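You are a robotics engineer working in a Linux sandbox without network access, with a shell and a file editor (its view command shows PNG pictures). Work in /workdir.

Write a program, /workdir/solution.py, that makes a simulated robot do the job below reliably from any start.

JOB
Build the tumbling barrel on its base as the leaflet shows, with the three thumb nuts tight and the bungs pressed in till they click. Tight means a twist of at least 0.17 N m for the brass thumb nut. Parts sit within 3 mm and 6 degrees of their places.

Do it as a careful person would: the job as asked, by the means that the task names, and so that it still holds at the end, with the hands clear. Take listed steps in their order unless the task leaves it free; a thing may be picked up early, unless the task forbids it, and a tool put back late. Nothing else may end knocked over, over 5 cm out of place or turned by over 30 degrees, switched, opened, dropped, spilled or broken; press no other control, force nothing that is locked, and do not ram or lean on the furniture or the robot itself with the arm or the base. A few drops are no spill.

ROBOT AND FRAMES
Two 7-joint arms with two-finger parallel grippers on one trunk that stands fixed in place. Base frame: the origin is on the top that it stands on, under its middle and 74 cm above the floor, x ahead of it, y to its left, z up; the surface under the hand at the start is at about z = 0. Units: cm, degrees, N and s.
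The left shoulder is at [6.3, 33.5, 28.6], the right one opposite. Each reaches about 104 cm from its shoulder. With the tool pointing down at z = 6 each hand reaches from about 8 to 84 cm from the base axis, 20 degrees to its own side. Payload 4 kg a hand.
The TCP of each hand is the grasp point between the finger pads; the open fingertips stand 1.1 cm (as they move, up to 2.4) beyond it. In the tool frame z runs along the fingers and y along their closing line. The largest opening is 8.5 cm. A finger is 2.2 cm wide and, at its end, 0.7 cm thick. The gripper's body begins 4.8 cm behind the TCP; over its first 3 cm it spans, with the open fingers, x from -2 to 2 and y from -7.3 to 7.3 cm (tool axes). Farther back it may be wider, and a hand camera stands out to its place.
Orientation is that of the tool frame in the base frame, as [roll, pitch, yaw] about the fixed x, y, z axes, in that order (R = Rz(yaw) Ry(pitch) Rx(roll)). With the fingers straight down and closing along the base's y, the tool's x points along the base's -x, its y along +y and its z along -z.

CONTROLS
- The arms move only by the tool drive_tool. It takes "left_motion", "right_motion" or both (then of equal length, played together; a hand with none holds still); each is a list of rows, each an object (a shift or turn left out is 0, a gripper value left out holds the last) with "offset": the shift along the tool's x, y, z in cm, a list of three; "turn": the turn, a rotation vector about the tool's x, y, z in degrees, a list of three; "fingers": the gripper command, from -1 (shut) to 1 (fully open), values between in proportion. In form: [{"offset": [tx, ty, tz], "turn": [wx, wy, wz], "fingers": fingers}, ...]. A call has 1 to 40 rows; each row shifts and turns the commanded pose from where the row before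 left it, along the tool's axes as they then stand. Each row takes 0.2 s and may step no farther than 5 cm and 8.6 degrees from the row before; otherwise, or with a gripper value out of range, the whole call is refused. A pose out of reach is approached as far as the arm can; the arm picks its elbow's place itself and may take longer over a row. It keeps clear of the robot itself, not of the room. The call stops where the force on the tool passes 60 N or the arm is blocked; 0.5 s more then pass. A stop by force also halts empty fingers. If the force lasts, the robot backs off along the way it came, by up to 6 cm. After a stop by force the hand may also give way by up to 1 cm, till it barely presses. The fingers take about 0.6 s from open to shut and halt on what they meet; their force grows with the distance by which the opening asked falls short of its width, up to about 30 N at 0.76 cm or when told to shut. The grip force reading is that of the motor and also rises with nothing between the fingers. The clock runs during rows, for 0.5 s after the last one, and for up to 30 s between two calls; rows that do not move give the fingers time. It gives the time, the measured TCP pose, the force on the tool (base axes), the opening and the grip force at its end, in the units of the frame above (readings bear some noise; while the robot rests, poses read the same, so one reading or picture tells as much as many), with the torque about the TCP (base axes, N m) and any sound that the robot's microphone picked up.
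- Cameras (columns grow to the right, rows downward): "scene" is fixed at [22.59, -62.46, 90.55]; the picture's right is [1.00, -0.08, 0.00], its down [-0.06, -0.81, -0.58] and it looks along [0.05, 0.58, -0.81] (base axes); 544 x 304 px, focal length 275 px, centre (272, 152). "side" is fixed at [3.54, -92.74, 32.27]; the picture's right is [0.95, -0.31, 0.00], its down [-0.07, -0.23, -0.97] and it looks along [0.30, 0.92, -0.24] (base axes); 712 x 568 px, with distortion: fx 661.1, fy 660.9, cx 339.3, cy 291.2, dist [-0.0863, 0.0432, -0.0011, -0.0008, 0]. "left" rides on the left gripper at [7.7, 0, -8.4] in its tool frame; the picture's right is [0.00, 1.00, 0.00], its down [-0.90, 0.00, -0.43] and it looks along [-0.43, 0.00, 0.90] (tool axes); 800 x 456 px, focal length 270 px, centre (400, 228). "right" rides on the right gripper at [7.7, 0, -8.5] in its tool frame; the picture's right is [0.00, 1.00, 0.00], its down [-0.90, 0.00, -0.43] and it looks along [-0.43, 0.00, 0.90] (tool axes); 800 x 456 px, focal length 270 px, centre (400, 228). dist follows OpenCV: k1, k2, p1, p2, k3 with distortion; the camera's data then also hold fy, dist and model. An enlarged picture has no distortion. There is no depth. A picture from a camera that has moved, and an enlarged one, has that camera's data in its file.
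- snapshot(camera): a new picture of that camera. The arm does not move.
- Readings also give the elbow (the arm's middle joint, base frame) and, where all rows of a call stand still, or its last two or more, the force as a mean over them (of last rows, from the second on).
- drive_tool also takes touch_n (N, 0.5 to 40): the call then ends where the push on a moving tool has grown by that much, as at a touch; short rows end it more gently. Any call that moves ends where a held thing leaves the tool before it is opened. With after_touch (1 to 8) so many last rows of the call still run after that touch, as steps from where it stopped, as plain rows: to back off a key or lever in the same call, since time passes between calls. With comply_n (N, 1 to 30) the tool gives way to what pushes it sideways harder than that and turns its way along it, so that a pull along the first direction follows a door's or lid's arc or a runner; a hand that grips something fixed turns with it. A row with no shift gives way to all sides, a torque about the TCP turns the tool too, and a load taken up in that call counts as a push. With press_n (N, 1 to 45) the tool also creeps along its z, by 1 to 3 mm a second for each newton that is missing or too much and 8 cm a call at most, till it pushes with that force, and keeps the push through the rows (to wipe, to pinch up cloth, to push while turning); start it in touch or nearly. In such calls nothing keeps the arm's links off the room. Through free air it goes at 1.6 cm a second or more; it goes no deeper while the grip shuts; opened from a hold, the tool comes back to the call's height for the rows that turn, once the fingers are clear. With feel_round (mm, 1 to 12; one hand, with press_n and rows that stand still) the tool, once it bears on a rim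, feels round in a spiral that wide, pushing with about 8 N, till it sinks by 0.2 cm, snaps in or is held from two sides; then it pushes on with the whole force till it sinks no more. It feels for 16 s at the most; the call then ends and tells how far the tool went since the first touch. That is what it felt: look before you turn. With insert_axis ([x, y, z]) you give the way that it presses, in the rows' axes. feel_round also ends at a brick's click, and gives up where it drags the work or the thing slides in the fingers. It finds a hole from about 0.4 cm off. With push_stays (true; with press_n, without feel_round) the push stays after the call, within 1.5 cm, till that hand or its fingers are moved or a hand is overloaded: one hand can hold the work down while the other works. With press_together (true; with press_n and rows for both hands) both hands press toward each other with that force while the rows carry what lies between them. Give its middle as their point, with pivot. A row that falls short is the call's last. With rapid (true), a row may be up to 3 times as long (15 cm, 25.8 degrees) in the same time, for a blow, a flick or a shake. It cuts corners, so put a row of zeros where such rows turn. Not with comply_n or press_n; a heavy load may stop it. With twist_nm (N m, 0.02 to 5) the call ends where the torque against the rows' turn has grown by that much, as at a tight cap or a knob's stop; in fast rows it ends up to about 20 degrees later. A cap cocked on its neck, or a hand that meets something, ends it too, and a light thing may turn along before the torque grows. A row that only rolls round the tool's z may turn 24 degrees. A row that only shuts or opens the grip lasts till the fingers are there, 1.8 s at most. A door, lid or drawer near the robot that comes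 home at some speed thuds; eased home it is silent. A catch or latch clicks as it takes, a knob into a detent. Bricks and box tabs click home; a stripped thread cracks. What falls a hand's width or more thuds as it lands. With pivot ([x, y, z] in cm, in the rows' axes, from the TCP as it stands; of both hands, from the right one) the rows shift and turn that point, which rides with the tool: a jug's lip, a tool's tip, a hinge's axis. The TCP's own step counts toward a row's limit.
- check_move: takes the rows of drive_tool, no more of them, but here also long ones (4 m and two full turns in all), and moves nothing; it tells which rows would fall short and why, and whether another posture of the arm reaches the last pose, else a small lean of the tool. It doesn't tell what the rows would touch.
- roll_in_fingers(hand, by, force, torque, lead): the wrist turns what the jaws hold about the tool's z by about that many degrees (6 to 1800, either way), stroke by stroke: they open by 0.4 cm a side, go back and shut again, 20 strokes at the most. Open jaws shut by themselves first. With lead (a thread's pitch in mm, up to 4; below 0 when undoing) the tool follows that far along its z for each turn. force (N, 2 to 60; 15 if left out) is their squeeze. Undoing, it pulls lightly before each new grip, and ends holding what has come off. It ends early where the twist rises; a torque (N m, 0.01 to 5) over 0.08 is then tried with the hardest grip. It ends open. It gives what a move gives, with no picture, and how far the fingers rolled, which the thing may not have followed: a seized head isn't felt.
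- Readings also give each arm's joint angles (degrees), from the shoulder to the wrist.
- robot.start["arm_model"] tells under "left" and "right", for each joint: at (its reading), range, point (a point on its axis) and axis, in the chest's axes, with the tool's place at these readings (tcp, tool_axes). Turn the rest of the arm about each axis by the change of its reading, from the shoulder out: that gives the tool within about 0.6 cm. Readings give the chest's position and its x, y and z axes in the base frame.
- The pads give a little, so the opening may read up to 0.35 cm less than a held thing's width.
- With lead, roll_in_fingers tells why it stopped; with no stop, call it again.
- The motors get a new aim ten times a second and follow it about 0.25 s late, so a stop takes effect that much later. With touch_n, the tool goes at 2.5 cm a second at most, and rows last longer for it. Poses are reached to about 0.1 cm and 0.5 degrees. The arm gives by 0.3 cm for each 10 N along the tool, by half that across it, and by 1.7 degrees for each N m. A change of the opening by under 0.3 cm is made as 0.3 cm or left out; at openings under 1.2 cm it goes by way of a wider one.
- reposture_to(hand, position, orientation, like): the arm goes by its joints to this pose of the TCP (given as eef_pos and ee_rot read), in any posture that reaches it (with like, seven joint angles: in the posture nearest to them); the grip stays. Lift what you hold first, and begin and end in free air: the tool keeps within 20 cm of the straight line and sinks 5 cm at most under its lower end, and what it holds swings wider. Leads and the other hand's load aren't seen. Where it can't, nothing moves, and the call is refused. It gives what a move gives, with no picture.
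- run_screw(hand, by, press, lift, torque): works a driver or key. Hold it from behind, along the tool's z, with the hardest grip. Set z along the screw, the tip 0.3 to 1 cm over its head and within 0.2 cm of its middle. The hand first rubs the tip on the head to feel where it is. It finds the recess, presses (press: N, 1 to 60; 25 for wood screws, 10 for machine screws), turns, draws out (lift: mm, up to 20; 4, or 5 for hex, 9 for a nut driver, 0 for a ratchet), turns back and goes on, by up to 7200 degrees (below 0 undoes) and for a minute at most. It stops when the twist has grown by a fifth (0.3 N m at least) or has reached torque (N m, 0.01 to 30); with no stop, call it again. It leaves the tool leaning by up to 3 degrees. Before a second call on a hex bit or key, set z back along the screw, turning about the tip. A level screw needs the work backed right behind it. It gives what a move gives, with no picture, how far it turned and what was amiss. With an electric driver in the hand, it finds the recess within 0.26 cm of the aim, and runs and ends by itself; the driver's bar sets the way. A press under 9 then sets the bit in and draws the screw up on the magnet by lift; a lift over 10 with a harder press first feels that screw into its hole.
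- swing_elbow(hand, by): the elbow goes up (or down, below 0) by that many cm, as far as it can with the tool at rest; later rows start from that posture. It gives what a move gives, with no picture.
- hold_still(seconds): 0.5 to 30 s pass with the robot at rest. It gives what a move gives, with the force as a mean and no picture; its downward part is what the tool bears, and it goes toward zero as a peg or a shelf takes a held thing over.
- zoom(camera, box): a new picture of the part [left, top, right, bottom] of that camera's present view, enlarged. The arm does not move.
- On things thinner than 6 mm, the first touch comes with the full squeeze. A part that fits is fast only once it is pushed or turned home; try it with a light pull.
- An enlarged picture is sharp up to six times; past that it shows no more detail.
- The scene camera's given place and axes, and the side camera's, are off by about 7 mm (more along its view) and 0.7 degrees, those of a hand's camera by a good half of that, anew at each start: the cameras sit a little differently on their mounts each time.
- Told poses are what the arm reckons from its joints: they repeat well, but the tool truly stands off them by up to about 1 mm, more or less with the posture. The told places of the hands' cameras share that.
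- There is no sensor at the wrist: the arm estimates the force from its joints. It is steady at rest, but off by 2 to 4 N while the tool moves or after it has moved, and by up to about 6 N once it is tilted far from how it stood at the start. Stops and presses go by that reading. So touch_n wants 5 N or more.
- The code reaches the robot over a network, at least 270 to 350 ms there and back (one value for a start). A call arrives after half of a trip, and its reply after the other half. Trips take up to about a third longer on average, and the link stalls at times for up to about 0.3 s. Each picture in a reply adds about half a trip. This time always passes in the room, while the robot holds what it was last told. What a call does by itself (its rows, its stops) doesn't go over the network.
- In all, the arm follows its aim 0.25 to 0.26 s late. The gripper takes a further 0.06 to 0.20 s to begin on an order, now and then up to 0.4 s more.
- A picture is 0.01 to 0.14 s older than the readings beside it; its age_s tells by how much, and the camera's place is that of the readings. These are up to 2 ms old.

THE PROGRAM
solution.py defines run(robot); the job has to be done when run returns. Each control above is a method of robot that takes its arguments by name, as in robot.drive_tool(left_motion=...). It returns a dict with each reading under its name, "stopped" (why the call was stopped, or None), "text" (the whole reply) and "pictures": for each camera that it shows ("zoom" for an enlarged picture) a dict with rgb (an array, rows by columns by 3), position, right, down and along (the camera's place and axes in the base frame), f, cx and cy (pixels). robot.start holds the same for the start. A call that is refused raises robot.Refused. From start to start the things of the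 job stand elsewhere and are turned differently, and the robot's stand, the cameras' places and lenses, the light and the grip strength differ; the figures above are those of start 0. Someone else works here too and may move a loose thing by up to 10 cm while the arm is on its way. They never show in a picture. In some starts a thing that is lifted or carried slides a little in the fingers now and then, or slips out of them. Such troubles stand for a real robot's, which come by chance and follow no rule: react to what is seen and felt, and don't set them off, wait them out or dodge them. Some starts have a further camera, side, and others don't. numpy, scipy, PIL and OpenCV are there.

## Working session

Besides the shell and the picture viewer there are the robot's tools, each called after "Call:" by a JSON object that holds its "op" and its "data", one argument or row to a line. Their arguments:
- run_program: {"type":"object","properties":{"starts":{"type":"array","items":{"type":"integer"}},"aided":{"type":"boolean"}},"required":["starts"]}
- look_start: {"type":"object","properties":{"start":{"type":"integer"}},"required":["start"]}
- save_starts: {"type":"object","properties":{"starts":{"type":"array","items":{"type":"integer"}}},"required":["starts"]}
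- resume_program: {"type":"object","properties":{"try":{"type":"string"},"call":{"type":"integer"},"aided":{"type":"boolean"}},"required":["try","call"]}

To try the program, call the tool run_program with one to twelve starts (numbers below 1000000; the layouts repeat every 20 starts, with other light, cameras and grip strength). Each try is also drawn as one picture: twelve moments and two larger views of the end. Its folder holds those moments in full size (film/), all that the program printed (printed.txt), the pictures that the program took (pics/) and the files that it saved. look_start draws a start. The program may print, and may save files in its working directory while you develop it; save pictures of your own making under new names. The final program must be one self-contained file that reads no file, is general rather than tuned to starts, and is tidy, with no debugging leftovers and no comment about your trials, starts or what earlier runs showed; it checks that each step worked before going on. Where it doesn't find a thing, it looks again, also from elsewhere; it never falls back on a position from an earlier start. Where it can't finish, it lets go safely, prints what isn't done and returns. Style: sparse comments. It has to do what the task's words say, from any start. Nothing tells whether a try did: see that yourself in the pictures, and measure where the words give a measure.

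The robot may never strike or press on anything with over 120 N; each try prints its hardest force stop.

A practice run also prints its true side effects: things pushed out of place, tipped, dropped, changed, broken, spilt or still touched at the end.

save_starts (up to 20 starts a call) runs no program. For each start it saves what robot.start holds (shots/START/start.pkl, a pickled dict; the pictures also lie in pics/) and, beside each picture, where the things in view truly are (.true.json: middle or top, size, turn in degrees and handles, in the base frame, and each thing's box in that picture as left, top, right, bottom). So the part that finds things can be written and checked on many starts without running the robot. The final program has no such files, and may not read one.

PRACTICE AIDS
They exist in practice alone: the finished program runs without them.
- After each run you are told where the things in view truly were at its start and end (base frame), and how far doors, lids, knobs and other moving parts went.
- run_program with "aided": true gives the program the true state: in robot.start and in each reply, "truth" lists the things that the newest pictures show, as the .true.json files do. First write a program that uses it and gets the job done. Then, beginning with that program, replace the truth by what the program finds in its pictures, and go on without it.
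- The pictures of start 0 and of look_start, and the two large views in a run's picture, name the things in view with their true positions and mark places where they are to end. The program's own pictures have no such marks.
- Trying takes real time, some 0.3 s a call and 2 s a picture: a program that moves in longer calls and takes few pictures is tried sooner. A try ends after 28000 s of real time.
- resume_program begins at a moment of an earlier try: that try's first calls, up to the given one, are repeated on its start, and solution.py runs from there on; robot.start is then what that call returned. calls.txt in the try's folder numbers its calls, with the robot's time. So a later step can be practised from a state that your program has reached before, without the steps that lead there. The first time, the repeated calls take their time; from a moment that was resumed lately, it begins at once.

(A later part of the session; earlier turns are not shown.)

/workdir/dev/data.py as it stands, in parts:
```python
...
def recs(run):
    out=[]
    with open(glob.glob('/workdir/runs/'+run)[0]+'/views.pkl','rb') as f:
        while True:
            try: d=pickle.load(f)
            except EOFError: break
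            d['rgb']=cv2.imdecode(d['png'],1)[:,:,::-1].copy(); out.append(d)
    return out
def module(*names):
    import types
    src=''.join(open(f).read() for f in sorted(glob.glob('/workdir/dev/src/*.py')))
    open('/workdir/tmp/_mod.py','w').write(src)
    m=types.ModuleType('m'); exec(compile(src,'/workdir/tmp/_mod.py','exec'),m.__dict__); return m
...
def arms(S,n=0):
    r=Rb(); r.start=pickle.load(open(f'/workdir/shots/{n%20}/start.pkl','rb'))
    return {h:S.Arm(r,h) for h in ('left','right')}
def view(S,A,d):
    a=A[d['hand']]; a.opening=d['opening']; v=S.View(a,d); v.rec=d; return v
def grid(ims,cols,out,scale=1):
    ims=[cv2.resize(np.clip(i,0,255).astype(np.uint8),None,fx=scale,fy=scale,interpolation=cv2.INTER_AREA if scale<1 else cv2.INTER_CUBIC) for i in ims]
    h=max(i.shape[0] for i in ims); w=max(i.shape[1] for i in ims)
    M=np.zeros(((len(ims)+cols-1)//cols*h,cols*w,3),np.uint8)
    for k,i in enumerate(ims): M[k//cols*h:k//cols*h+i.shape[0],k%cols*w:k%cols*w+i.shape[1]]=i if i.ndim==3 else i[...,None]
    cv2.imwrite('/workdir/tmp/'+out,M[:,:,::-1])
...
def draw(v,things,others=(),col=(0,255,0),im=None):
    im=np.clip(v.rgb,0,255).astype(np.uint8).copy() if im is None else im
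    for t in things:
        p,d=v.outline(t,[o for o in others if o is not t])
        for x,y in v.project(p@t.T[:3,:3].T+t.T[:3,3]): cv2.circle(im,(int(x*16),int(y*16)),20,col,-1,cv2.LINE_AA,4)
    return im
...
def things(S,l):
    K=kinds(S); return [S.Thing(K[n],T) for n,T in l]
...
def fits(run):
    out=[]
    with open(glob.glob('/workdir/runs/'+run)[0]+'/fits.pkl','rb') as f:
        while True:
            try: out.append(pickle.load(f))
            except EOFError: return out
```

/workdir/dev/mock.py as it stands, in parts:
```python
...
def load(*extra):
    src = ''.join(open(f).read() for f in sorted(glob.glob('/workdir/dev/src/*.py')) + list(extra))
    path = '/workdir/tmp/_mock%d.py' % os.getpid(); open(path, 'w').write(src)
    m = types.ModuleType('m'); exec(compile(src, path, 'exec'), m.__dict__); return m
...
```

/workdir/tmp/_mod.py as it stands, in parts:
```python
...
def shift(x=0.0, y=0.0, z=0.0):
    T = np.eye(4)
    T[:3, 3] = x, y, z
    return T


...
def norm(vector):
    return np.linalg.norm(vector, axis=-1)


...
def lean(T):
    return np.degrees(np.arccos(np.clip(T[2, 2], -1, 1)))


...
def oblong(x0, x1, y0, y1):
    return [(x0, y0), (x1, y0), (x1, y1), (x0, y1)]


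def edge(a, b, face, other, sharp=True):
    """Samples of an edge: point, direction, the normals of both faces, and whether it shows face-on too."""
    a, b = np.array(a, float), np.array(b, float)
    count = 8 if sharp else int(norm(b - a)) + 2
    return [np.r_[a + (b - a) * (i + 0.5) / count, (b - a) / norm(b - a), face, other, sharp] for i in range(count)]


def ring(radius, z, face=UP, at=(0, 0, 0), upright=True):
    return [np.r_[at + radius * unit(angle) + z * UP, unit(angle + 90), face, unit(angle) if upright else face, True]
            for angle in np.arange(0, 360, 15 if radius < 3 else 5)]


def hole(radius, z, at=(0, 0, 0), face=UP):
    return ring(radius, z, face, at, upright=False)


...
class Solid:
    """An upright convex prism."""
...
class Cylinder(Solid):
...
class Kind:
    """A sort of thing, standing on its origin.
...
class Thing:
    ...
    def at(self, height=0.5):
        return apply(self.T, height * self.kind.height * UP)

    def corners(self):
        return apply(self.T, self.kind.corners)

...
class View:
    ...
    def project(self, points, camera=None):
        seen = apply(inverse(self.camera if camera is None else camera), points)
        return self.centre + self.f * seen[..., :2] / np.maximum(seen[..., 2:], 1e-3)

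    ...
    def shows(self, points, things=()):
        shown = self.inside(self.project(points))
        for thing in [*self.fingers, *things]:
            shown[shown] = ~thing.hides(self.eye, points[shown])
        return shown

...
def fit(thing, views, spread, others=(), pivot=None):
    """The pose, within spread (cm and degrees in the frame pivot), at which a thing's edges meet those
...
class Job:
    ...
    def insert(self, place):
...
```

```bash
cd /workdir && cat dev/mock.py; grep -v '^  #' runs/024_start57/log.txt | sed -n '1,400p' | awk '/===== mount plate/{f=1} f' | cut -c1-200 | head -60
```

```text
"""Offline stand-in for the robot: exact kinematics, flat-shaded pictures, crude contact. For logic checks only."""
import sys, os, pickle, glob, json, time, types, numpy as np, cv2
sys.path.insert(0, '/workdir/dev')
from data import LAY, trueB
from scipy.spatial.transform import Rotation
def load(*extra):
    src = ''.join(open(f).read() for f in sorted(glob.glob('/workdir/dev/src/*.py')) + list(extra))
    path = '/workdir/tmp/_mock%d.py' % os.getpid(); open(path, 'w').write(src)
    m = types.ModuleType('m'); exec(compile(src, path, 'exec'), m.__dict__); return m
COL = dict(axle=(170, 170, 175), vane=(45, 70, 140), stave=(190, 140, 90), tube=(160, 160, 165), plate=(80, 125, 85), nut=(170, 130, 25), bung=(235, 105, 35),
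           base=(25, 25, 25), rack=(105, 115, 125), leaflet=(215, 205, 190), fittings=(110, 120, 130), column=(200, 200, 200), finger=(35, 35, 35))
class Mock:
    class Refused(Exception): pass
    def __init__(self, S, n, loose):
        self.S, self.start = S, pickle.load(open(f'/workdir/shots/{n % 20}/start.pkl', 'rb'))
        self.A = {h: S.Arm(self, h) for h in ('left', 'right')}
        self.T = {h: a.T for h, a in self.A.items()}; self.op = dict(left=8.52, right=8.52); self.held = dict(left=None, right=None)
        self.q = {h: a.q for h, a in self.A.items()}
        B = S.shift(*trueB(n)); self.base = S.Thing(S.BASE, B); K = B @ S.shift(0, 18)
        self.fixed = [self.base, S.Thing(S.RACK, K), S.Thing(S.LEAFLET, pickle.load(open('/workdir/dev/leaflet.pkl', 'rb'))[n % 20]), S.Thing(S.FITTINGS, B)]
        self.parts = [S.Thing(k, K @ T) for k, T in S.STOCK] + [S.Thing(k, B @ S.shift(x, y, .4 * (8 < x < 13.7 and -39 < y < -11.5)) @ S.rz(17 * x)) for k, x, y in loose]
        self.clock, self.rolled, self.hook, self.rng = 0, 0, None, np.random.default_rng(n)
        self.err = {h: S.shift(*self.rng.normal(0, .2, 3)) @ S.turn(self.rng.normal(0, .3, 3)) for h in self.A}
        self.worst = []
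    def reply(self, **more):
        r = dict(clock=self.clock, stopped=None, text='')
        for h, T in self.T.items():
            q = self.A[h].joints(T); self.q[h] = self.q[h] if q is None else q
            r.update({h + '_eef_pos': T[:3, 3].tolist(), h + '_ee_rot': Rotation.from_matrix(T[:3, :3]).as_euler('xyz', degrees=True).tolist(), h + '_joint angles': self.q[h].tolist(),
                      h + '_opening': self.op[h], h + '_ft_force': [0, 0, 0]})
        r['truth'] = [dict(name=p.kind.name, centre=p.at().round(2).tolist(), tilt=round(self.S.lean(p.T))) for p in self.parts]
        r.update(more); return r
    def floor(self, p):
        S = self.S; l = S.apply(S.inverse(self.base.T), p.T[:3, 3])
        for k, places in S.STEPS:
            for P in places:
                if k is p.kind and S.norm(P[:2, 3] - l[:2]) < .5: return P[2, 3] + (.55 if k is S.NUT else .3 if k is S.BUNG and not getattr(p, 'snapped', 0) else 0)
        return 0
    def drive_tool(self, left_motion=None, right_motion=None, touch_n=None, press_n=None, feel_round=None):
        S = self.S; h = 'left' if left_motion else 'right'; rows = left_motion or right_motion
        assert 1 <= len(rows) <= 40
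        for row in rows:
            assert S.norm(row['offset']) <= 5 and S.norm(row['turn']) <= 8.6
            self.clock += .2
            T = self.T[h] @ S.shift(*row['offset']) @ S.turn(row['turn'])
            if self.A[h].joints(T) is None or self.A[h].joints(T)[3] > 147: return self.reply(text='out of reach')
            p = self.held[h]
            if p:
                P = T @ S.inverse(self.T[h]) @ p.T; low = S.apply(P, p.kind.corners)[:, 2].min() - self.floor(S.Thing(p.kind, P))
                if press_n: p.snapped = 1; p.T = S.raised(p.T, 10.9); return self.reply(heard='snap')
                if low < -.04 and P[2, 3] < p.T[2, 3] - 1e-6:
                    up = S.shift(z=-low); self.T[h], p.T = up @ T, up @ P
                    return self.reply(stopped='touch', text='as far along as the tool got')
                p.T = P
                if self.hook and self.hook(self, h, p):
                    self.T[h] = T; self.held[h] = None; self.op[h] = 0; return self.reply(stopped='the held thing left the tool', text='the held thing left the tool', heard='thud')
            self.T[h] = T
            pts = S.apply(T, S.hand_points(self.op[h]))
            for t in self.fixed + self.parts:
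                if t is not p and t.kind is not S.NUT and t.distance(pts) < -.05: self.worst.append((round(self.clock), t.kind.name, round(t.distance(pts), 2)))
            if 'fingers' in row:
                want = (row['fingers'] + 1) * 4.26; self.held[h] = None
                if want < self.op[h]:
                    for t in self.parts:
                        line = S.apply(T, [[x, y, z] for x in (-.8, -.4, 0, .4, .8) for z in S.tip(max(self.op[h] - 1.1, 0)) - np.array([.05, .25, .6, 1.2, 1.9]) for y in np.arange(-self.op[h] / 2, self.op[h] / 2, .02)])
                        loc = S.apply(S.inverse(t.T), line); inside = np.any([s.beyond(loc).max(1) < 0 for s in t.kind.solids], 0)
                        if inside.any():
                            y = S.apply(S.inverse(T), line[inside])[:, 1]
                            if np.ptp(y) > want: want = np.ptp(y); self.held[h] = t; t.T = S.shift(*(-(y.max() + y.min()) / 2 * T[:3, 1])) @ t.T; break
                elif p and self.floor(p) == 0: self.settle(p)
                self.op[h] = float(round(want, 2))
        return self.reply()
    def settle(self, p):
        S = self.S
        if S.lean(p.T) < (3 if p.kind.height > 5 else 60): p.T = S.shift(*p.T[:2, 3]) @ S.rz(S.heading(p.T[:, 0]))
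        p.T = S.shift(z=-p.corners()[:, 2].min()) @ p.T
    def reposture_to(self, hand, **k): return self.reply()
    def roll_in_fingers(self, hand, by, **k):
        S = self.S; p = self.held[hand] or self.nut; self.nut = p; self.held[hand] = None; self.op[hand] = 3.7; self.clock += by / 14
        drop = min(by / 3600, p.T[2, 3] - 11.6); p.T = S.shift(z=-drop) @ p.T; self.T[hand] = S.shift(z=-drop) @ self.T[hand] @ S.rz(150)
        return self.reply(text='the twist at the wrist rose to the torque asked for' if p.T[2, 3] < 11.601 else '')
    def hold_still(self, seconds): return self.reply()
    def snapshot(self, camera): return self.reply(pictures={camera: self.render(camera, [0, 0, 800, 456])})
    def zoom(self, camera, box): return self.reply(pictures={'zoom': self.render(camera, box)})
    def render(self, h, box):
        S = self.S; told = self.T[h] @ S.MOUNT; C = told @ self.err[h]; k = 800 / (box[2] - box[0]); f = S.FOCAL * k; c = (S.CENTRE - box[:2]) * k
        u, v = np.meshgrid((np.arange(800) + .5 - c[0]) / f, (np.arange(456) + .5 - c[1]) / f); u, v = u.astype(np.float32), v.astype(np.float32)
        im = np.zeros((456, 800, 3), np.float32); inv = np.zeros((456, 800), np.float32); W = S.inverse(C)
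        def face(P, col):
            P = S.apply(W, P); n = np.cross(P[1] - P[0], P[2] - P[0]); d = n @ P[0]
            if d >= 0: return
            Q = []
            for a, b in zip(P, np.roll(P, -1, 0)):
                if a[2] > 1: Q.append(a)
                if (a[2] > 1) != (b[2] > 1): Q.append(a + (b - a) * (1 - a[2]) / (b[2] - a[2]))
            if len(Q) < 3: return
            Q = np.array(Q); px = c - .5 + f * Q[:, :2] / Q[:, 2:]
            x0, y0 = np.clip(px.min(0), 0, [800, 456]).astype(int); x1, y1 = np.clip(px.max(0) + 2, 0, [800, 456]).astype(int)
            if x1 <= x0 or y1 <= y0: return
            X, Y = np.arange(x0, x1, dtype=np.float32)[None], np.arange(y0, y1, dtype=np.float32)[:, None]; m = np.ones((y1 - y0, x1 - x0), bool)
            for a, b in zip(px, np.roll(px, -1, 0)): m &= (b[0] - a[0]) * (Y - a[1]) - (b[1] - a[1]) * (X - a[0]) <= 0
            z = (n[0] * u[y0:y1, x0:x1] + n[1] * v[y0:y1, x0:x1] + n[2]) / d; m &= z > inv[y0:y1, x0:x1]
            inv[y0:y1, x0:x1][m] = z[m]; nw = C[:3, :3] @ n / S.norm(n)
            im[y0:y1, x0:x1][m] = np.array(col) * (.68 + .3 * nw[2] + .17 * nw[0] + .1 * nw[1])
        face(np.array([[-10, -150, 0], [80, -150, 0], [80, 100, 0], [-10, 100, 0.]]), (200, 150, 100))
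        for t in self.fixed + self.parts + S.fingers(self.T[h], self.op[h]):
            for i, s in enumerate(t.kind.solids):
                col = (230, 230, 230) if t.kind is S.BASE and (i == 0 or s.high > 5) else COL[t.kind.name]
                lo, hi = np.split(S.apply(t.T, s.corners), 2)
                if S.norm(lo[0] - lo[1]) < 1e-9: continue
                face(hi, col); face(lo[::-1], col)
                for j in range(len(lo)): face(np.array([lo[j - 1], lo[j], hi[j], hi[j - 1]]), col)
            if t.kind is S.LEAFLET:
                for h0 in (9.8, 18.8): face(S.apply(t.T, [(h0 + d) * S.unit(60) + .01 * S.unit(150) + [0, 0, z] for d, z in ((0, -21), (0, 21), (.15, 21), (.15, -21))]), (60, 60, 60))
            holes = {'plate': [(r, 1.6, d * S.unit(a)) for a in S.THIRDS for r, d in ((.45, 8.5), (1.05, 3.6))], 'nut': [(.4, 1.5, 0)]}.get(t.kind.name, [])
            for r, z, at in holes: face(S.apply(t.T, [at + r * S.unit(a) + [0, 0, z + .005] for a in range(0, 360, 15)]), (30, 30, 30))
        im = cv2.GaussianBlur(im, (0, 0), .7) + self.rng.normal(0, 1.5, im.shape).astype(np.float32)
        return dict(rgb=np.clip(im, 0, 255).astype(np.uint8), position=told[:3, 3].tolist(), right=told[:3, 0].tolist(), down=told[:3, 1].tolist(), along=told[:3, 2].tolist(), f=f, cx=c[0], cy=c[1])
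LOOSE = pickle.load(open('/workdir/dev/loose.pkl', 'rb'))
for n, more in {2: ' b20,-42', 9: ' p-14,-26', 14: ' n6,-28', 16: ' n-12.3,-41.1', 18: ' n12,-28 p-14,-26'}.items(): LOOSE[n] += more
def make(S, n):
    return Mock(S, n, [({'n': S.NUT, 'b': S.BUNG, 'p': S.PLATE}[w[0]], *map(float, w[1:].split(','))) for w in LOOSE.get(n % 20, LOOSE[0]).split()])
def workdir(name):
    d = '/workdir/runs/mock_%s' % name; os.makedirs(d, exist_ok=True); os.chdir(d)
    for f in glob.glob('*'): os.remove(f)
def dropper(which):
    """Lets the first part of each kind named fall when it is 9 cm from where it was taken; it lands flat nearby."""
    first, done = {}, set()
    def hook(r, h, p):
        S = r.S; first.setdefault(id(p), p.at())
        if p.kind.name not in which or p.kind.name in done or S.norm((p.at() - first[id(p)])[:2]) < 9: return False
        done.add(p.kind.name); c = p.at(); rng = r.rng
        for k in range(500):
            tilt = {'nut': rng.choice([90, 180]), 'bung': rng.choice([111, 60]), 'plate': 0}.get(p.kind.name, rng.choice([90, -90]))
            T = S.shift(*(c[:2] + rng.normal(0, 3 + k / 30, 2))) @ S.rz(rng.uniform(0, 360)) @ S.rx(tilt) @ S.shift(z=-p.kind.height / 2)
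            p.T = S.shift(z=-S.apply(T, p.kind.corners)[:, 2].min()) @ T
            pts = S.apply(p.T, p.kind.edges[:, :3])
            if all(t.distance(pts) > .5 for t in r.fixed + r.parts if t is not p): break
        S._log('DROPPED', p.kind.name, p.at(), p.T[:3, 2]); return True
    return hook
if __name__ == '__main__':
    n = int(sys.argv[1]); workdir(n); S = load('/workdir/dev/dbg.py'); r = make(S, n); t = time.time(); r.hook = dropper(sys.argv[2:])
    S.run(r); print(n, 'clock %.0f real %.0f' % (r.clock, time.time() - t), r.worst[:10])
===== mount plate [ 0.  0. 10.] yaw 0.0 lean 0.0 cpu 54
> examine plate [ 27.68 -41.83   0.  ] yaw 0.0 lean 0.0 cpu 54
    best [310, 312] examine plate 0.60 [0.35 0.4  0.6  0.35 0.33 0.34] [ 27.2  -42.34   0.05] yaw 34.3 lean 0.3 moved [-0.02  0.42  0.05] ERR [ 0.1  -0.03  0.05] tilt 0
  -> examine True cpu 57
> take plate [ 27.2  -42.34   0.05] yaw 34.3 lean 0.3 right [ 0.12 -0.2   4.22] yaw -60.0 lean 170.0  cpu 57
    fit [316] take plate 0.62 [ 27.15 -42.28   0.02] yaw 34.6 lean 0.2 moved [-0.04  0.06 -0.03] ERR [0.06 0.02 0.02] tilt 0
    fit [318] take plate 0.65 [ 27.16 -42.26   0.  ] yaw 34.0 lean 0.3 moved [ 0.    0.03 -0.02] ERR [0.06 0.04 0.  ] tilt 0
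> insert [ 0.  0. 10.] yaw 0.0 lean 0.0 cpu 58
    best [322] watch plate 0.63 [0.63 0.64 0.66] [36.63 -9.95 18.54] yaw 0.2 lean 0.7 moved [ 0.01  0.04 -0.01] ERR [ 0.04 -0.07 -0.06] tilt 0
  watch off [0.07 0.07 8.54] rot [0.6  0.27 0.12]
    best [324] watch plate 0.65 [0.65 0.65 0.65] [ 36.53 -10.04  15.41] yaw -0.0 lean 0.4 moved [-0.  0.  0.] ERR [ 0.03 -0.13  0.01] tilt 1
  watch off [-0.03 -0.02  5.41] rot [-0.4  -0.   -0.13]
> slide_in [ 0.  0. 10.] yaw 0.0 lean 0.0  [ 36.56 -10.02  10.  ] yaw 0.1 lean 0.0 cpu 60
    best [326] watch plate 0.70 [0.7 0.7 0.7] [36.55 -9.99 10.01] yaw 0.4 lean 0.2 moved [-0.02  0.01  0.01] ERR [ 0.06 -0.09  0.01] tilt 0
  watch off [-0.01  0.02  0.01] rot [0.09 0.19 0.31]
> check plate [ 0.  0. 10.] yaw 0.0 lean 0.0 cpu 60
    fit [330] check plate 0.76 [36.56 -9.97 10.02] yaw 0.3 lean 0.3 moved [-0.    0.05  0.02] ERR [ 0.07 -0.07  0.02] tilt 0
===== mount nut [ 0.   8.5 11.6] yaw 90.0 lean 0.0 cpu 61
> examine nut [ 47.19 -27.15   0.  ] yaw 0.0 lean 0.0 cpu 61
    best [334, 336] examine nut 0.70 [0.7  0.33 0.75 0.62 0.56 0.57 0.55 0.59] [ 47.23 -26.89   0.27] yaw -0.0 lean 0.0 moved [ 0.05  0.02 -0.62] 
  -> examine True cpu 65
> take nut [ 47.23 -26.89   0.27] yaw 174.7 lean 0.0 right [ 0.   -0.    2.93] yaw -135.0 lean 180.0  cpu 66
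    fit [339] take nut 0.72 [ 47.21 -26.86   0.27] yaw 174.7 lean 0.1 moved [-0.02  0.03 -0.  ] 
    fit [341] take nut 0.74 [ 47.2  -26.85   0.28] yaw 174.7 lean 0.0 moved [-0.01  0.01  0.01] 
> insert [ 0.   8.5 11.6] yaw 90.0 lean 0.0 cpu 66
    best [345] watch nut 0.75 [0.75 0.75 0.77] [36.58 -1.53 16.72] yaw -104.8 lean 0.4 moved [-0.02 -0.02  0.  ] 
    best [345] watch plate 0.68 [0.68 0.7 ] [36.43 -9.92 10.02] yaw -0.1 lean 0.3 moved [-0.12  0.05  0.  ] ERR [-0.06 -0.02  0.02] tilt 0
    fit [345] watch rod 0.57 [36.47 -1.52 -0.  ] yaw -105.1 lean 0.0 moved [ 0.02 -0.1  -0.  ] 
  watch off [ 0.11 -0.01  5.12] rot [-0.05  0.42  0.29]
    best [347] watch nut 0.72 [0.72 0.74 0.76] [36.46 -1.55 13.  ] yaw -104.8 lean 0.3 moved [0. 0. 0.] 
    best [347] watch plate 0.77 [0.77 0.77] [36.45 -9.92 10.02] yaw -0.1 lean 0.0 moved [ 0.01 -0.    0.  ] ERR [-0.05 -0.02  0.02] tilt 0
    fit [347] watch rod 0.00 [36.47 -1.42  0.  ] yaw -105.1 lean 0.0 moved [0. 0. 0.] 
  watch off [-0.01 -0.13  1.4 ] rot [ 0.04 -0.26  0.32]
> screw_on [ 0.   8.5 11.6] yaw -105.0 lean 0.0  [36.47 -1.42 11.6 ] yaw -105.1 lean 0.0 cpu 68
> check nut [ 0.   8.5 11.6] yaw -105.0 lean 0.0 cpu 68
    best [358] check plate 0.74 [0.74 0.74] [36.46 -9.88 10.02] yaw -0.2 lean 0.0 moved [ 0.01  0.05 -0.  ] ERR [-0.04  0.02  0.02] tilt 0
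    fit [358] check nut 0.80 [36.47 -1.46 11.6 ] yaw -105.2 lean 0.0 moved [-0.02 -0.09 -0.  ] 
===== mount nut [-7.36 -4.25 11.6 ] yaw -150.0 lean 0.0 cpu 68
> examine nut [ 50.42 -38.49   0.  ] yaw 0.0 lean 0.0 cpu 68
    best [362, 364] examine nut 0.62 [0.37 0.32 0.38 0.45 0.59 0.62 0.51 0.38] [ 50.35 -38.21   0.36] yaw 0.3 lean 38.4 moved [-0.56  0.03  0.07] 
  -> examine True cpu 73
> restage nut [ 50.35 -38.21   0.36] yaw -3.2 lean 38.4  cpu 73
> take nut [ 50.35 -38.21   0.36] yaw -3.2 lean 38.4 right [-0.39  0.    2.76] yaw -0.0 lean 165.0   cpu 75
    fit [367] take nut 0.68 [ 50.29 -38.21   0.36] yaw -3.0 lean 38.3 moved [-0.05  0.    0.  ] 
    fit [369] take nut 0.70 [ 50.25 -38.19   0.37] yaw -3.2 lean 38.3 moved [-0.04  0.02  0.01] 
> set_down [ 60.65 -47.99   0.  ] yaw 30.0 lean 0.1 cpu 75
    best [373] set_down nut 0.63 [0.63 0.66 0.71] [ 60.58 -47.93   5.91] yaw 30.2 lean 0.3 moved [-0.    0.03 -0.  ] 
    best [375] set_down nut 0.61 [0.61 0.66 0.69] [ 60.68 -47.99   0.74] yaw 29.7 lean 0.1 moved [ 0.01  0.01 -0.  ] 
  -> restage True cpu 76
> examine nut [ 60.7  -48.05  -0.1 ] yaw 30.2 lean 0.2 cpu 76
    best [381, 383] examine nut 0.73 [0.73 0.36 0.64 0.5  0.55 0.49 0.47 0.58] [ 60.66 -48.04  -0.11] yaw -0.0 lean 0.0 moved [ 0.04  0.14 -0.7 ] 
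  -> examine True cpu 81
> take nut [ 60.66 -48.04  -0.11] yaw 174.6 lean 0.0 right [-0.   -0.    2.93] yaw 165.0 lean 180.0  cpu 81
    fit [386] take nut 0.76 [ 60.65 -48.01  -0.1 ] yaw 174.6 lean 0.0 moved [-0.01  0.03  0.  ] 
    fit [388] take nut 0.80 [ 60.68 -48.03  -0.09] yaw 174.6 lean 0.0 moved [ 0.03 -0.02  0.01] 
> insert [-7.36 -4.25 11.6 ] yaw -150.0 lean 0.0 cpu 81
    best [392] watch nut 0.74 [0.74 0.76 0.79] [ 29.2  -14.11  16.45] yaw -45.4 lean 0.3 moved [-0.02 -0.02  0.01] 
    best [392] watch plate 0.57 [0.57 0.6 ] [36.45 -9.91 10.02] yaw 0.3 lean 0.0 moved [-0.01 -0.03 -0.  ] ERR [-0.05 -0.01  0.02] tilt 0
    fit [392] watch rod 0.61 [ 29.09 -14.25  -0.  ] yaw -44.7 lean 0.0 moved [-0.02 -0.05 -0.  ] 
  watch off [0.11 0.14 4.85] rot [-0.23  0.25 -0.64]
```

```bash
cd /workdir && python3 - <<'E'
import json,glob,collections
c=collections.Counter()
for f in glob.glob('shots/*/pics/*.true.json'):
    d=json.load(open(f)); d=d if isinstance(d,list) else d.get('things',d)
    for t in d: c[t['name']]+=1
print(c)
E
cat > dev/n1.py <<'E'
import sys; sys.path.insert(0,'/workdir/dev')
from data import *
S=module(); ims=[]
for n in (57,59,68):
    A=arms(S,n); R={d['call']:d for d in recs(f'024_start{n}')}
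    for f in fits(f'024_start{n}'):
        if f['kind']=='nut' and f['tag']=='take' and len(ims)<12:
            d=R[f['calls'][0]]; A[d['hand']].error=d['error']; v=view(S,A,d); t=S.Thing(S.NUT,f['T'])
            im=draw(v,[t]); c=v.project(t.at()).astype(int); r=int(v.f*1.9/S.norm(t.at()-v.eye))
            for i in (v.rgb,im): ims.append(cv2.resize(np.clip(i,0,255).astype(np.uint8)[max(c[1]-r,0):c[1]+r,max(c[0]-r,0):c[0]+r],(300,300)))
grid(ims,4,'a.png')
E
python3 dev/n1.py
```

```text
Counter({'wooden stave': 480, 'blue vane': 240, 'spacer tube': 240, 'six-sided axle': 80, 'green end plate': 80, 'brass thumb nut': 80, 'orange bung': 80})
```

View /workdir/tmp/a.png

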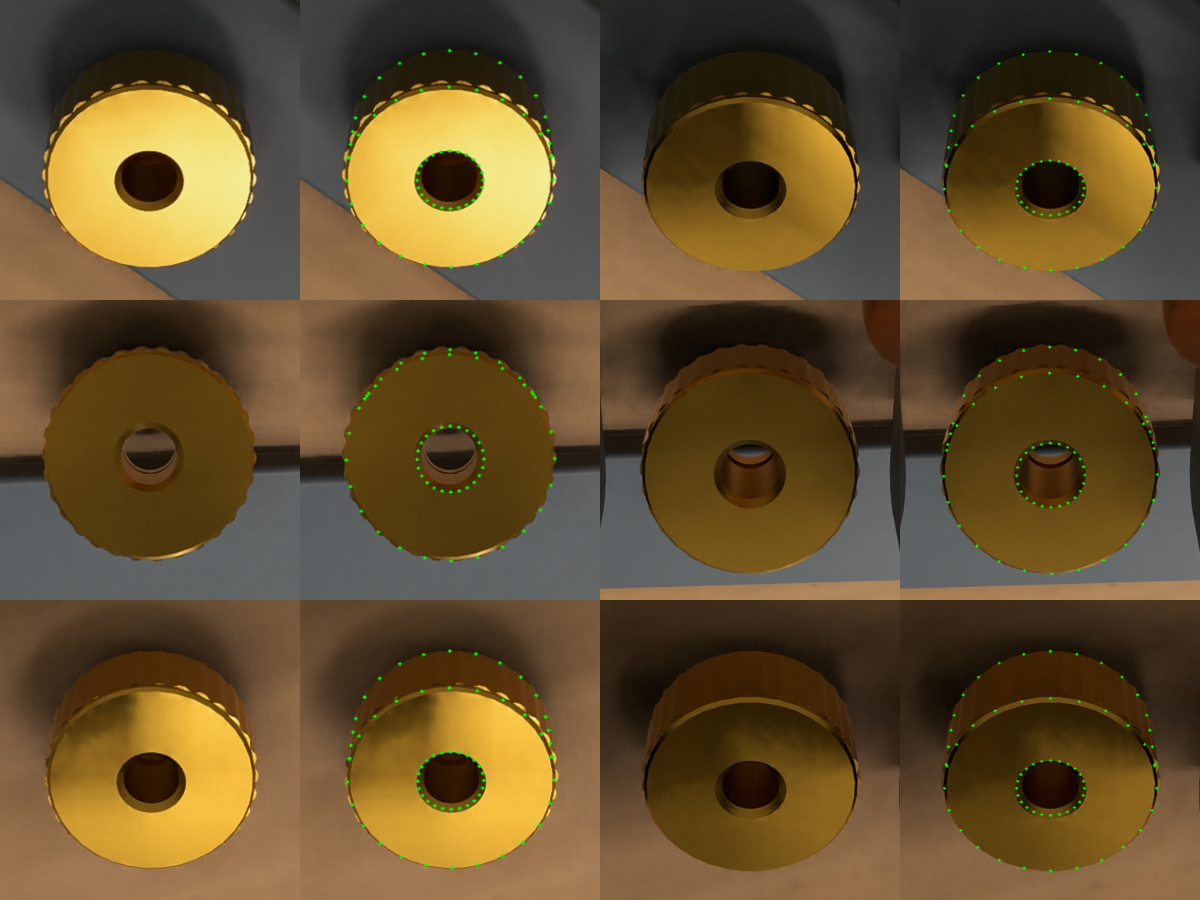

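```bash
cd /workdir && cat > dev/n2.py <<'E'
import sys; sys.path.insert(0,'/workdir/dev')
from data import *
S=module(); cases=[]
for n in (57,58,59,60,62,63,67,68):
    A=arms(S,n); R={d['call']:d for d in recs(f'024_start{n}')}; seen={}
    for f in fits(f'024_start{n}'):
        if f['kind']=='nut' and f['tag']=='examine':
            k=tuple(f['calls'])
            if f['share']>seen.get(k,{'share':.55})['share']: seen[k]=f
    for k,f in seen.items():
        vs=[]
        for c in k:
            d=R[c]; A[d['hand']].error=d['error']; vs.append(view(S,A,d))
        cases.append((f['T'],vs))
def nut(r,top,rt,low=.45,body_rim=True):
    body=S.Cylinder(r,low,top)
    if not body_rim: body.rims=S.ring(r,low,-S.UP)
    return S.Kind('nut',[S.Cylinder(.7,0,low),body,S.Cylinder(rt,top,1.5)] if rt else [S.Cylinder(.7,0,low),body],marks=S.hole(.4,1.5)+S.hole(.4,0,face=-S.UP))
print(np.array([S.lean(T) for T,_ in cases]))
for name,K in dict(old=S.NUT,a=nut(1.24,1.42,1.17),b=nut(1.22,1.42,1.15),c=nut(1.24,1.42,1.17,body_rim=False),d=nut(1.2,1.5,0),e=nut(1.22,1.42,1.16,.5),f=nut(1.22,1.42,1.16,.4)).items():
    r=[S.fit(S.Thing(K,T),vs,(.3,.3,.4,.2,.2,.1)) for T,vs in cases]
    print(name,np.array([T[2,3] for T,_ in r]),'%.3f'%np.mean([s for _,s in r]))
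E
python3 dev/n2.py
```

```text
[ 2.2  38.36  0.02  0.01  2.11  0.02  1.95  2.03  1.69  0.    0.43  1.91  1.93]
old [ 0.28  0.34 -0.12  0.28 -0.16 -0.12 -0.15 -0.13 -0.08 -0.04  0.23 -0.18 -0.18] 0.736
a [ 0.27  0.42 -0.1   0.3  -0.13 -0.07 -0.13 -0.07 -0.06 -0.01  0.27 -0.13 -0.15] 0.537
b [ 0.23  0.43 -0.07  0.24 -0.11 -0.08 -0.1  -0.03 -0.01 -0.02  0.27 -0.14 -0.22] 0.473
c [ 0.27  0.42 -0.13  0.26 -0.2  -0.13 -0.18 -0.09 -0.11 -0.02  0.2  -0.24 -0.21] 0.506
d [ 0.29  0.42 -0.1   0.31 -0.14 -0.11 -0.14 -0.07 -0.06 -0.03  0.24 -0.19 -0.16] 0.616
e [ 0.23  0.45 -0.07  0.34 -0.11 -0.08 -0.1  -0.04 -0.09 -0.02  0.27 -0.13 -0.19] 0.492
f [ 0.29  0.42 -0.09  0.33 -0.12 -0.08 -0.16 -0.04 -0.01 -0.02  0.28 -0.14 -0.14] 0.507
```

```bash
cd /workdir && cat > dev/r1.py <<'E'
import sys; sys.path.insert(0,'/workdir/dev')
from data import *
S=module(); ims=[]
n=57; A=arms(S,n); R=recs(f'024_start{n}')
c=[]
for d in R:
    if d['tag']=='take' and d['world'] and len(d['world']['built'])>=11 and len(d['world']['built'])<=13 or d['tag']=='examine':
        A[d['hand']].error=d['error']; v=view(S,A,d); rack=things(S,d['world']['fixed'])[2]
        c.append((v.shows(rack.corners()).mean(),d['call']))
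print(sorted(c)[::-1][:8])
for n in (59,60,68,58):
  A=arms(S,n); R=recs(f'024_start{n}'); c=[]
  for d in R:
    if d['world'] and len(d['world']['fixed'])>2 and len(d['world']['built'])>=5:
        A[d['hand']].error=d['error']; v=view(S,A,d); rack=things(S,d['world']['fixed'])[2]
        c.append((round(v.shows(rack.corners()).mean(),2),len(d['world']['built']),d['call']))
  print(n,sorted(c)[::-1][:8])
E
python3 dev/r1.py; grep -h "best .* watch base\|best .* check base" runs/024_*/log.txt | awk '{print $5}' | sort | uniq -c | head -20; grep -h -A1 "> slide_in" runs/024_start57/log.txt | grep '#' | cut -c1-330 | head -5
```

```text
[(np.float64(0.2857142857142857), 272), (np.float64(0.2857142857142857), 270), (np.float64(0.21428571428571427), 252), (np.float64(0.20535714285714285), 250), (np.float64(0.19642857142857142), 268), (np.float64(0.16964285714285715), 248), (np.float64(0.16071428571428573), 293), (np.float64(0.16071428571428573), 291)]
59 [(np.float64(0.96), 17, 515), (np.float64(0.89), 17, 520), (np.float64(0.8), 9, 272), (np.float64(0.78), 6, 209), (np.float64(0.76), 10, 293), (np.float64(0.54), 17, 506), (np.float64(0.54), 12, 334), (np.float64(0.52), 17, 510)]
60 [(np.float64(1.0), 6, 164), (np.float64(0.98), 6, 237), (np.float64(0.96), 6, 160), (np.float64(0.9), 6, 162), (np.float64(0.8), 6, 230), (np.float64(0.77), 6, 184), (np.float64(0.77), 6, 169), (np.float64(0.76), 6, 158)]
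68 [(np.float64(0.85), 6, 158), (np.float64(0.82), 9, 219), (np.float64(0.8), 10, 240), (np.float64(0.73), 13, 297), (np.float64(0.62), 13, 299), (np.float64(0.56), 12, 279), (np.float64(0.52), 11, 261), (np.float64(0.5), 7, 173)]
58 []
     20 0.00
      1 0.54
      2 0.56
      3 0.57
      5 0.59
      4 0.60
      7 0.61
     13 0.62
     33 0.63
     20 0.64
     16 0.65
     20 0.66
     15 0.67
     20 0.68
     19 0.69
     21 0.70
     40 0.71
     55 0.72
     58 0.73
     50 0.74
  #52 118 l drive 6 {'touch_n': 10} [ 36.47 -10.08  11.72] [-179.5    1.  -119.8] F [-0.3  0.8  1.1] op 1.58 q [ 28  51 -51  84  43  66  32] 
  #74 161 l drive 6 {'touch_n': 10} [39.47 -8.43  9.2 ] [-179.6    0.5   29.8] F [-1.   0.9  1.9] op 0.49 q [ 62  44  19  85 -17  54 -67] 
  #95 200 l drive 6 {'touch_n': 10} [33.84 -8.52  9.25] [-179.9    0.6  -29.7] F [-2.1  0.9  4. ] op 0.49 q [ 55  40  -1  92   1  49 -27] 
  #115 236 l drive 6 {'touch_n': 10} [ 36.54 -13.36   9.24] [-179.9    0.7  -90. ] F [-0.7  2.5  4.4] op 0.49 q [ 50  46 -13  79  12  56  24] 
  #135 271 l drive 6 {'touch_n': 10} [ 42.17 -10.15  11.71] [179.7  -0.2 -89.9] F [0.  0.  4.3] op 0.79 q [ 42  45 -15  76  12  60  32] 
```

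```bash
cd /workdir && grep -H -B3 "best .* \(watch\|check\) base 0.00" runs/024_start68/log.txt | grep -v '  #' | cut -c1-170 | head -24; cat > dev/r2.py <<'E'
import sys; sys.path.insert(0,'/workdir/dev')
from data import *
S=module(); ims=[]
for n,cs in ((59,(515,520)),(68,(297,299))):
    A=arms(S,n); R={d['call']:d for d in recs(f'024_start{n}')}
    for c in cs:
        d=R[c]; A[d['hand']].error=d['error']; v=view(S,A,d); rack=things(S,d['world']['fixed'])[2]
        px=v.project(rack.corners()); x0,y0=np.clip(px.min(0),0,None).astype(int); x1,y1=px.max(0).astype(int)
        print(x0,y0,x1,y1,v.f)
        ims+= [v.rgb,draw(v,[rack])]
grid(ims[:4],2,'a.png')
E
python3 dev/r2.py
```

```text
205 0 655 401 408.3
53 18 381 292 270.5
17 130 353 366 378.5
0 136 349 380 385.3
```

View /workdir/tmp/a.png

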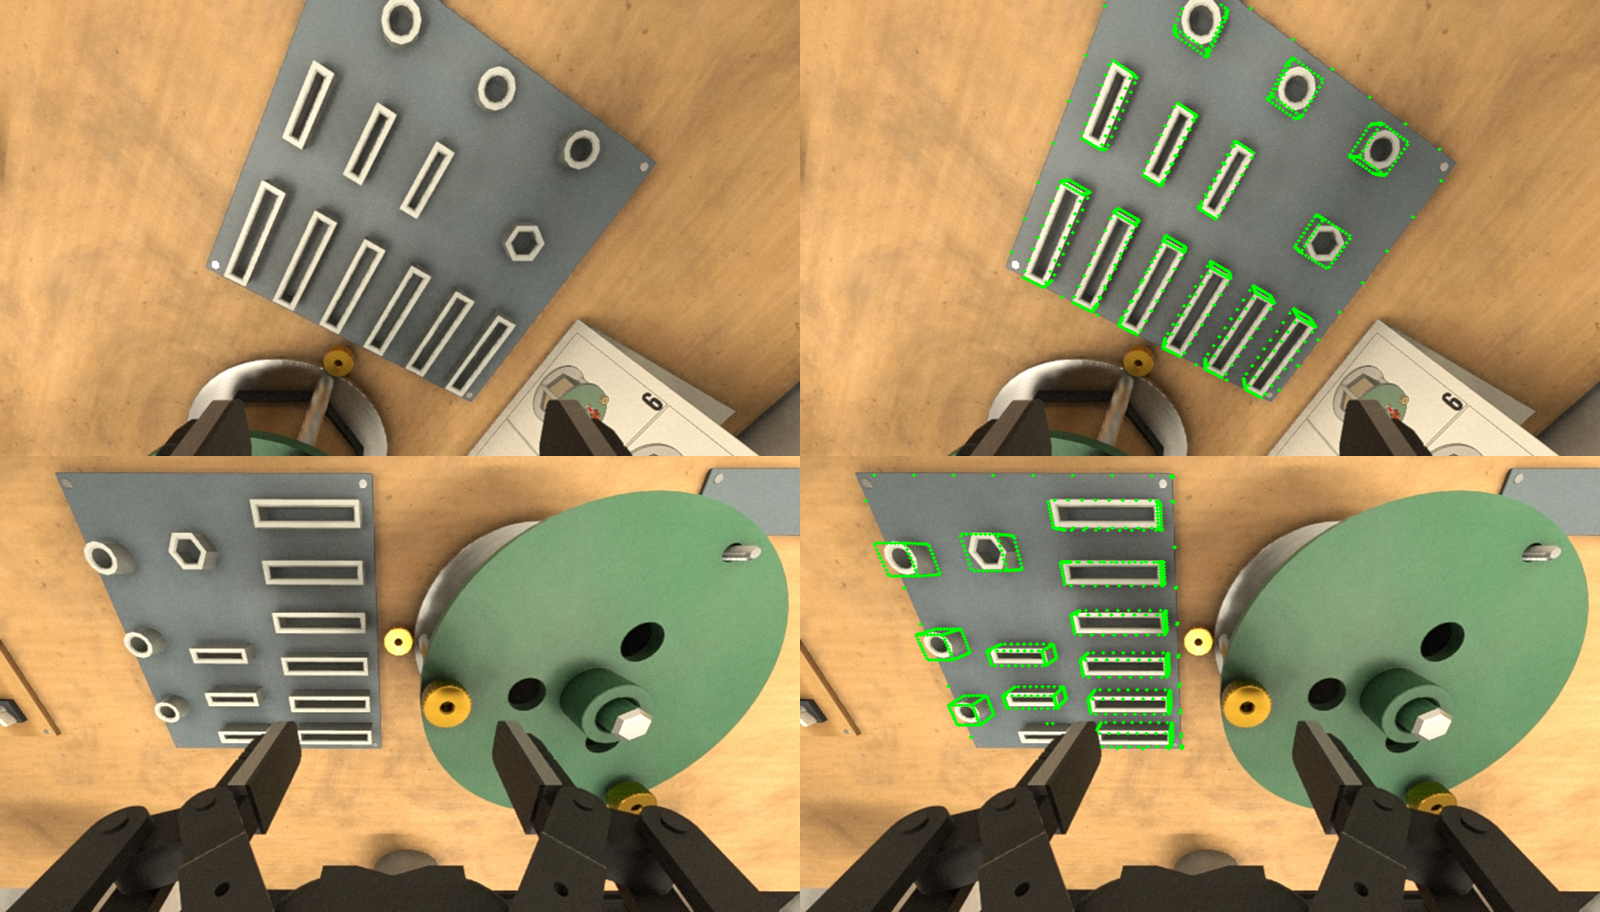

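```bash
cd /workdir && cat > dev/r3.py <<'E'
import sys; sys.path.insert(0,'/workdir/dev')
from data import *
S=module()
n=59; A=arms(S,n); R={d['call']:d for d in recs(f'024_start{n}')}; vs=[]
for c in (506,510,515,520):
    d=R[c]; A[d['hand']].error=d['error']; vs.append(view(S,A,d))
rack=things(S,d['world']['fixed'])[2]; built=things(S,d['world']['built'])
def rim(x,y):
    P=[(*p,0) for p in S.oblong(-x,x,-y,y)]; return sum((S.edge(P[i-1],P[i],S.UP,S.UP) for i in range(4)),[])
for kind,T in S.STOCK:
    x,y=abs(kind.corners[:,:2]).max(0); best=[]
    for gap in (0.03,0.08,0.15):
      for wall in (0.3,0.4):
        marks=rim(x+gap,y+gap)+rim(x+gap+wall,y+gap+wall) if kind in (S.VANE,S.STAVE) else S.hole(.75+gap,0)+S.hole(.75+gap+wall,0)
        K=S.Kind('h',[S.Solid(S.oblong(-1,1,-1,1),-9,-8)],plain=True,marks=marks)
        P,s=S.fit(S.Thing(K,rack.T@T@S.shift(z=1.8)),vs,(.2,.2,.9,.1,.1,.1),built,rack.T@T)
        best.append((round(s,2),gap,wall,round(P[2,3],2)))
    print(kind.name,[tuple(map(float,b)) for b in sorted(best)[::-1][:2]])
E
python3 dev/r3.py; grep -H "best .* \(watch\|check\) base 0.00" runs/024_*/log.txt | cut -c1-120 | awk '{print $1}' | uniq -c; grep -B2 "best .* \(watch\|check\) base 0.00" runs/024_start60/log.txt | cut -c1-170 | head
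```

```text
axle [(0.57, 0.15, 0.4, 2.13), (0.51, 0.08, 0.4, 2.09)]
vane [(0.74, 0.08, 0.4, 2.15), (0.67, 0.03, 0.4, 2.11)]
vane [(0.7, 0.08, 0.4, 2.15), (0.67, 0.03, 0.4, 2.11)]
vane [(0.78, 0.03, 0.4, 2.66), (0.73, 0.08, 0.4, 2.1)]
stave [(0.7, 0.08, 0.4, 2.11), (0.55, 0.15, 0.4, 2.19)]
stave [(0.69, 0.08, 0.4, 2.11), (0.58, 0.15, 0.4, 2.18)]
stave [(0.71, 0.08, 0.4, 2.1), (0.57, 0.15, 0.4, 2.18)]
stave [(0.72, 0.08, 0.4, 2.1), (0.59, 0.15, 0.4, 2.19)]
stave [(0.73, 0.08, 0.4, 2.11), (0.57, 0.15, 0.4, 2.18)]
stave [(0.76, 0.08, 0.4, 2.12), (0.65, 0.03, 0.4, 2.08)]
tube [(0.63, 0.03, 0.4, 2.15), (0.45, 0.08, 0.4, 2.16)]
tube [(0.67, 0.03, 0.4, 2.14), (0.44, 0.15, 0.3, 2.15)]
tube [(0.67, 0.03, 0.4, 2.16), (0.51, 0.08, 0.4, 2.1)]
     20 runs/024_start62/log.txt:
```

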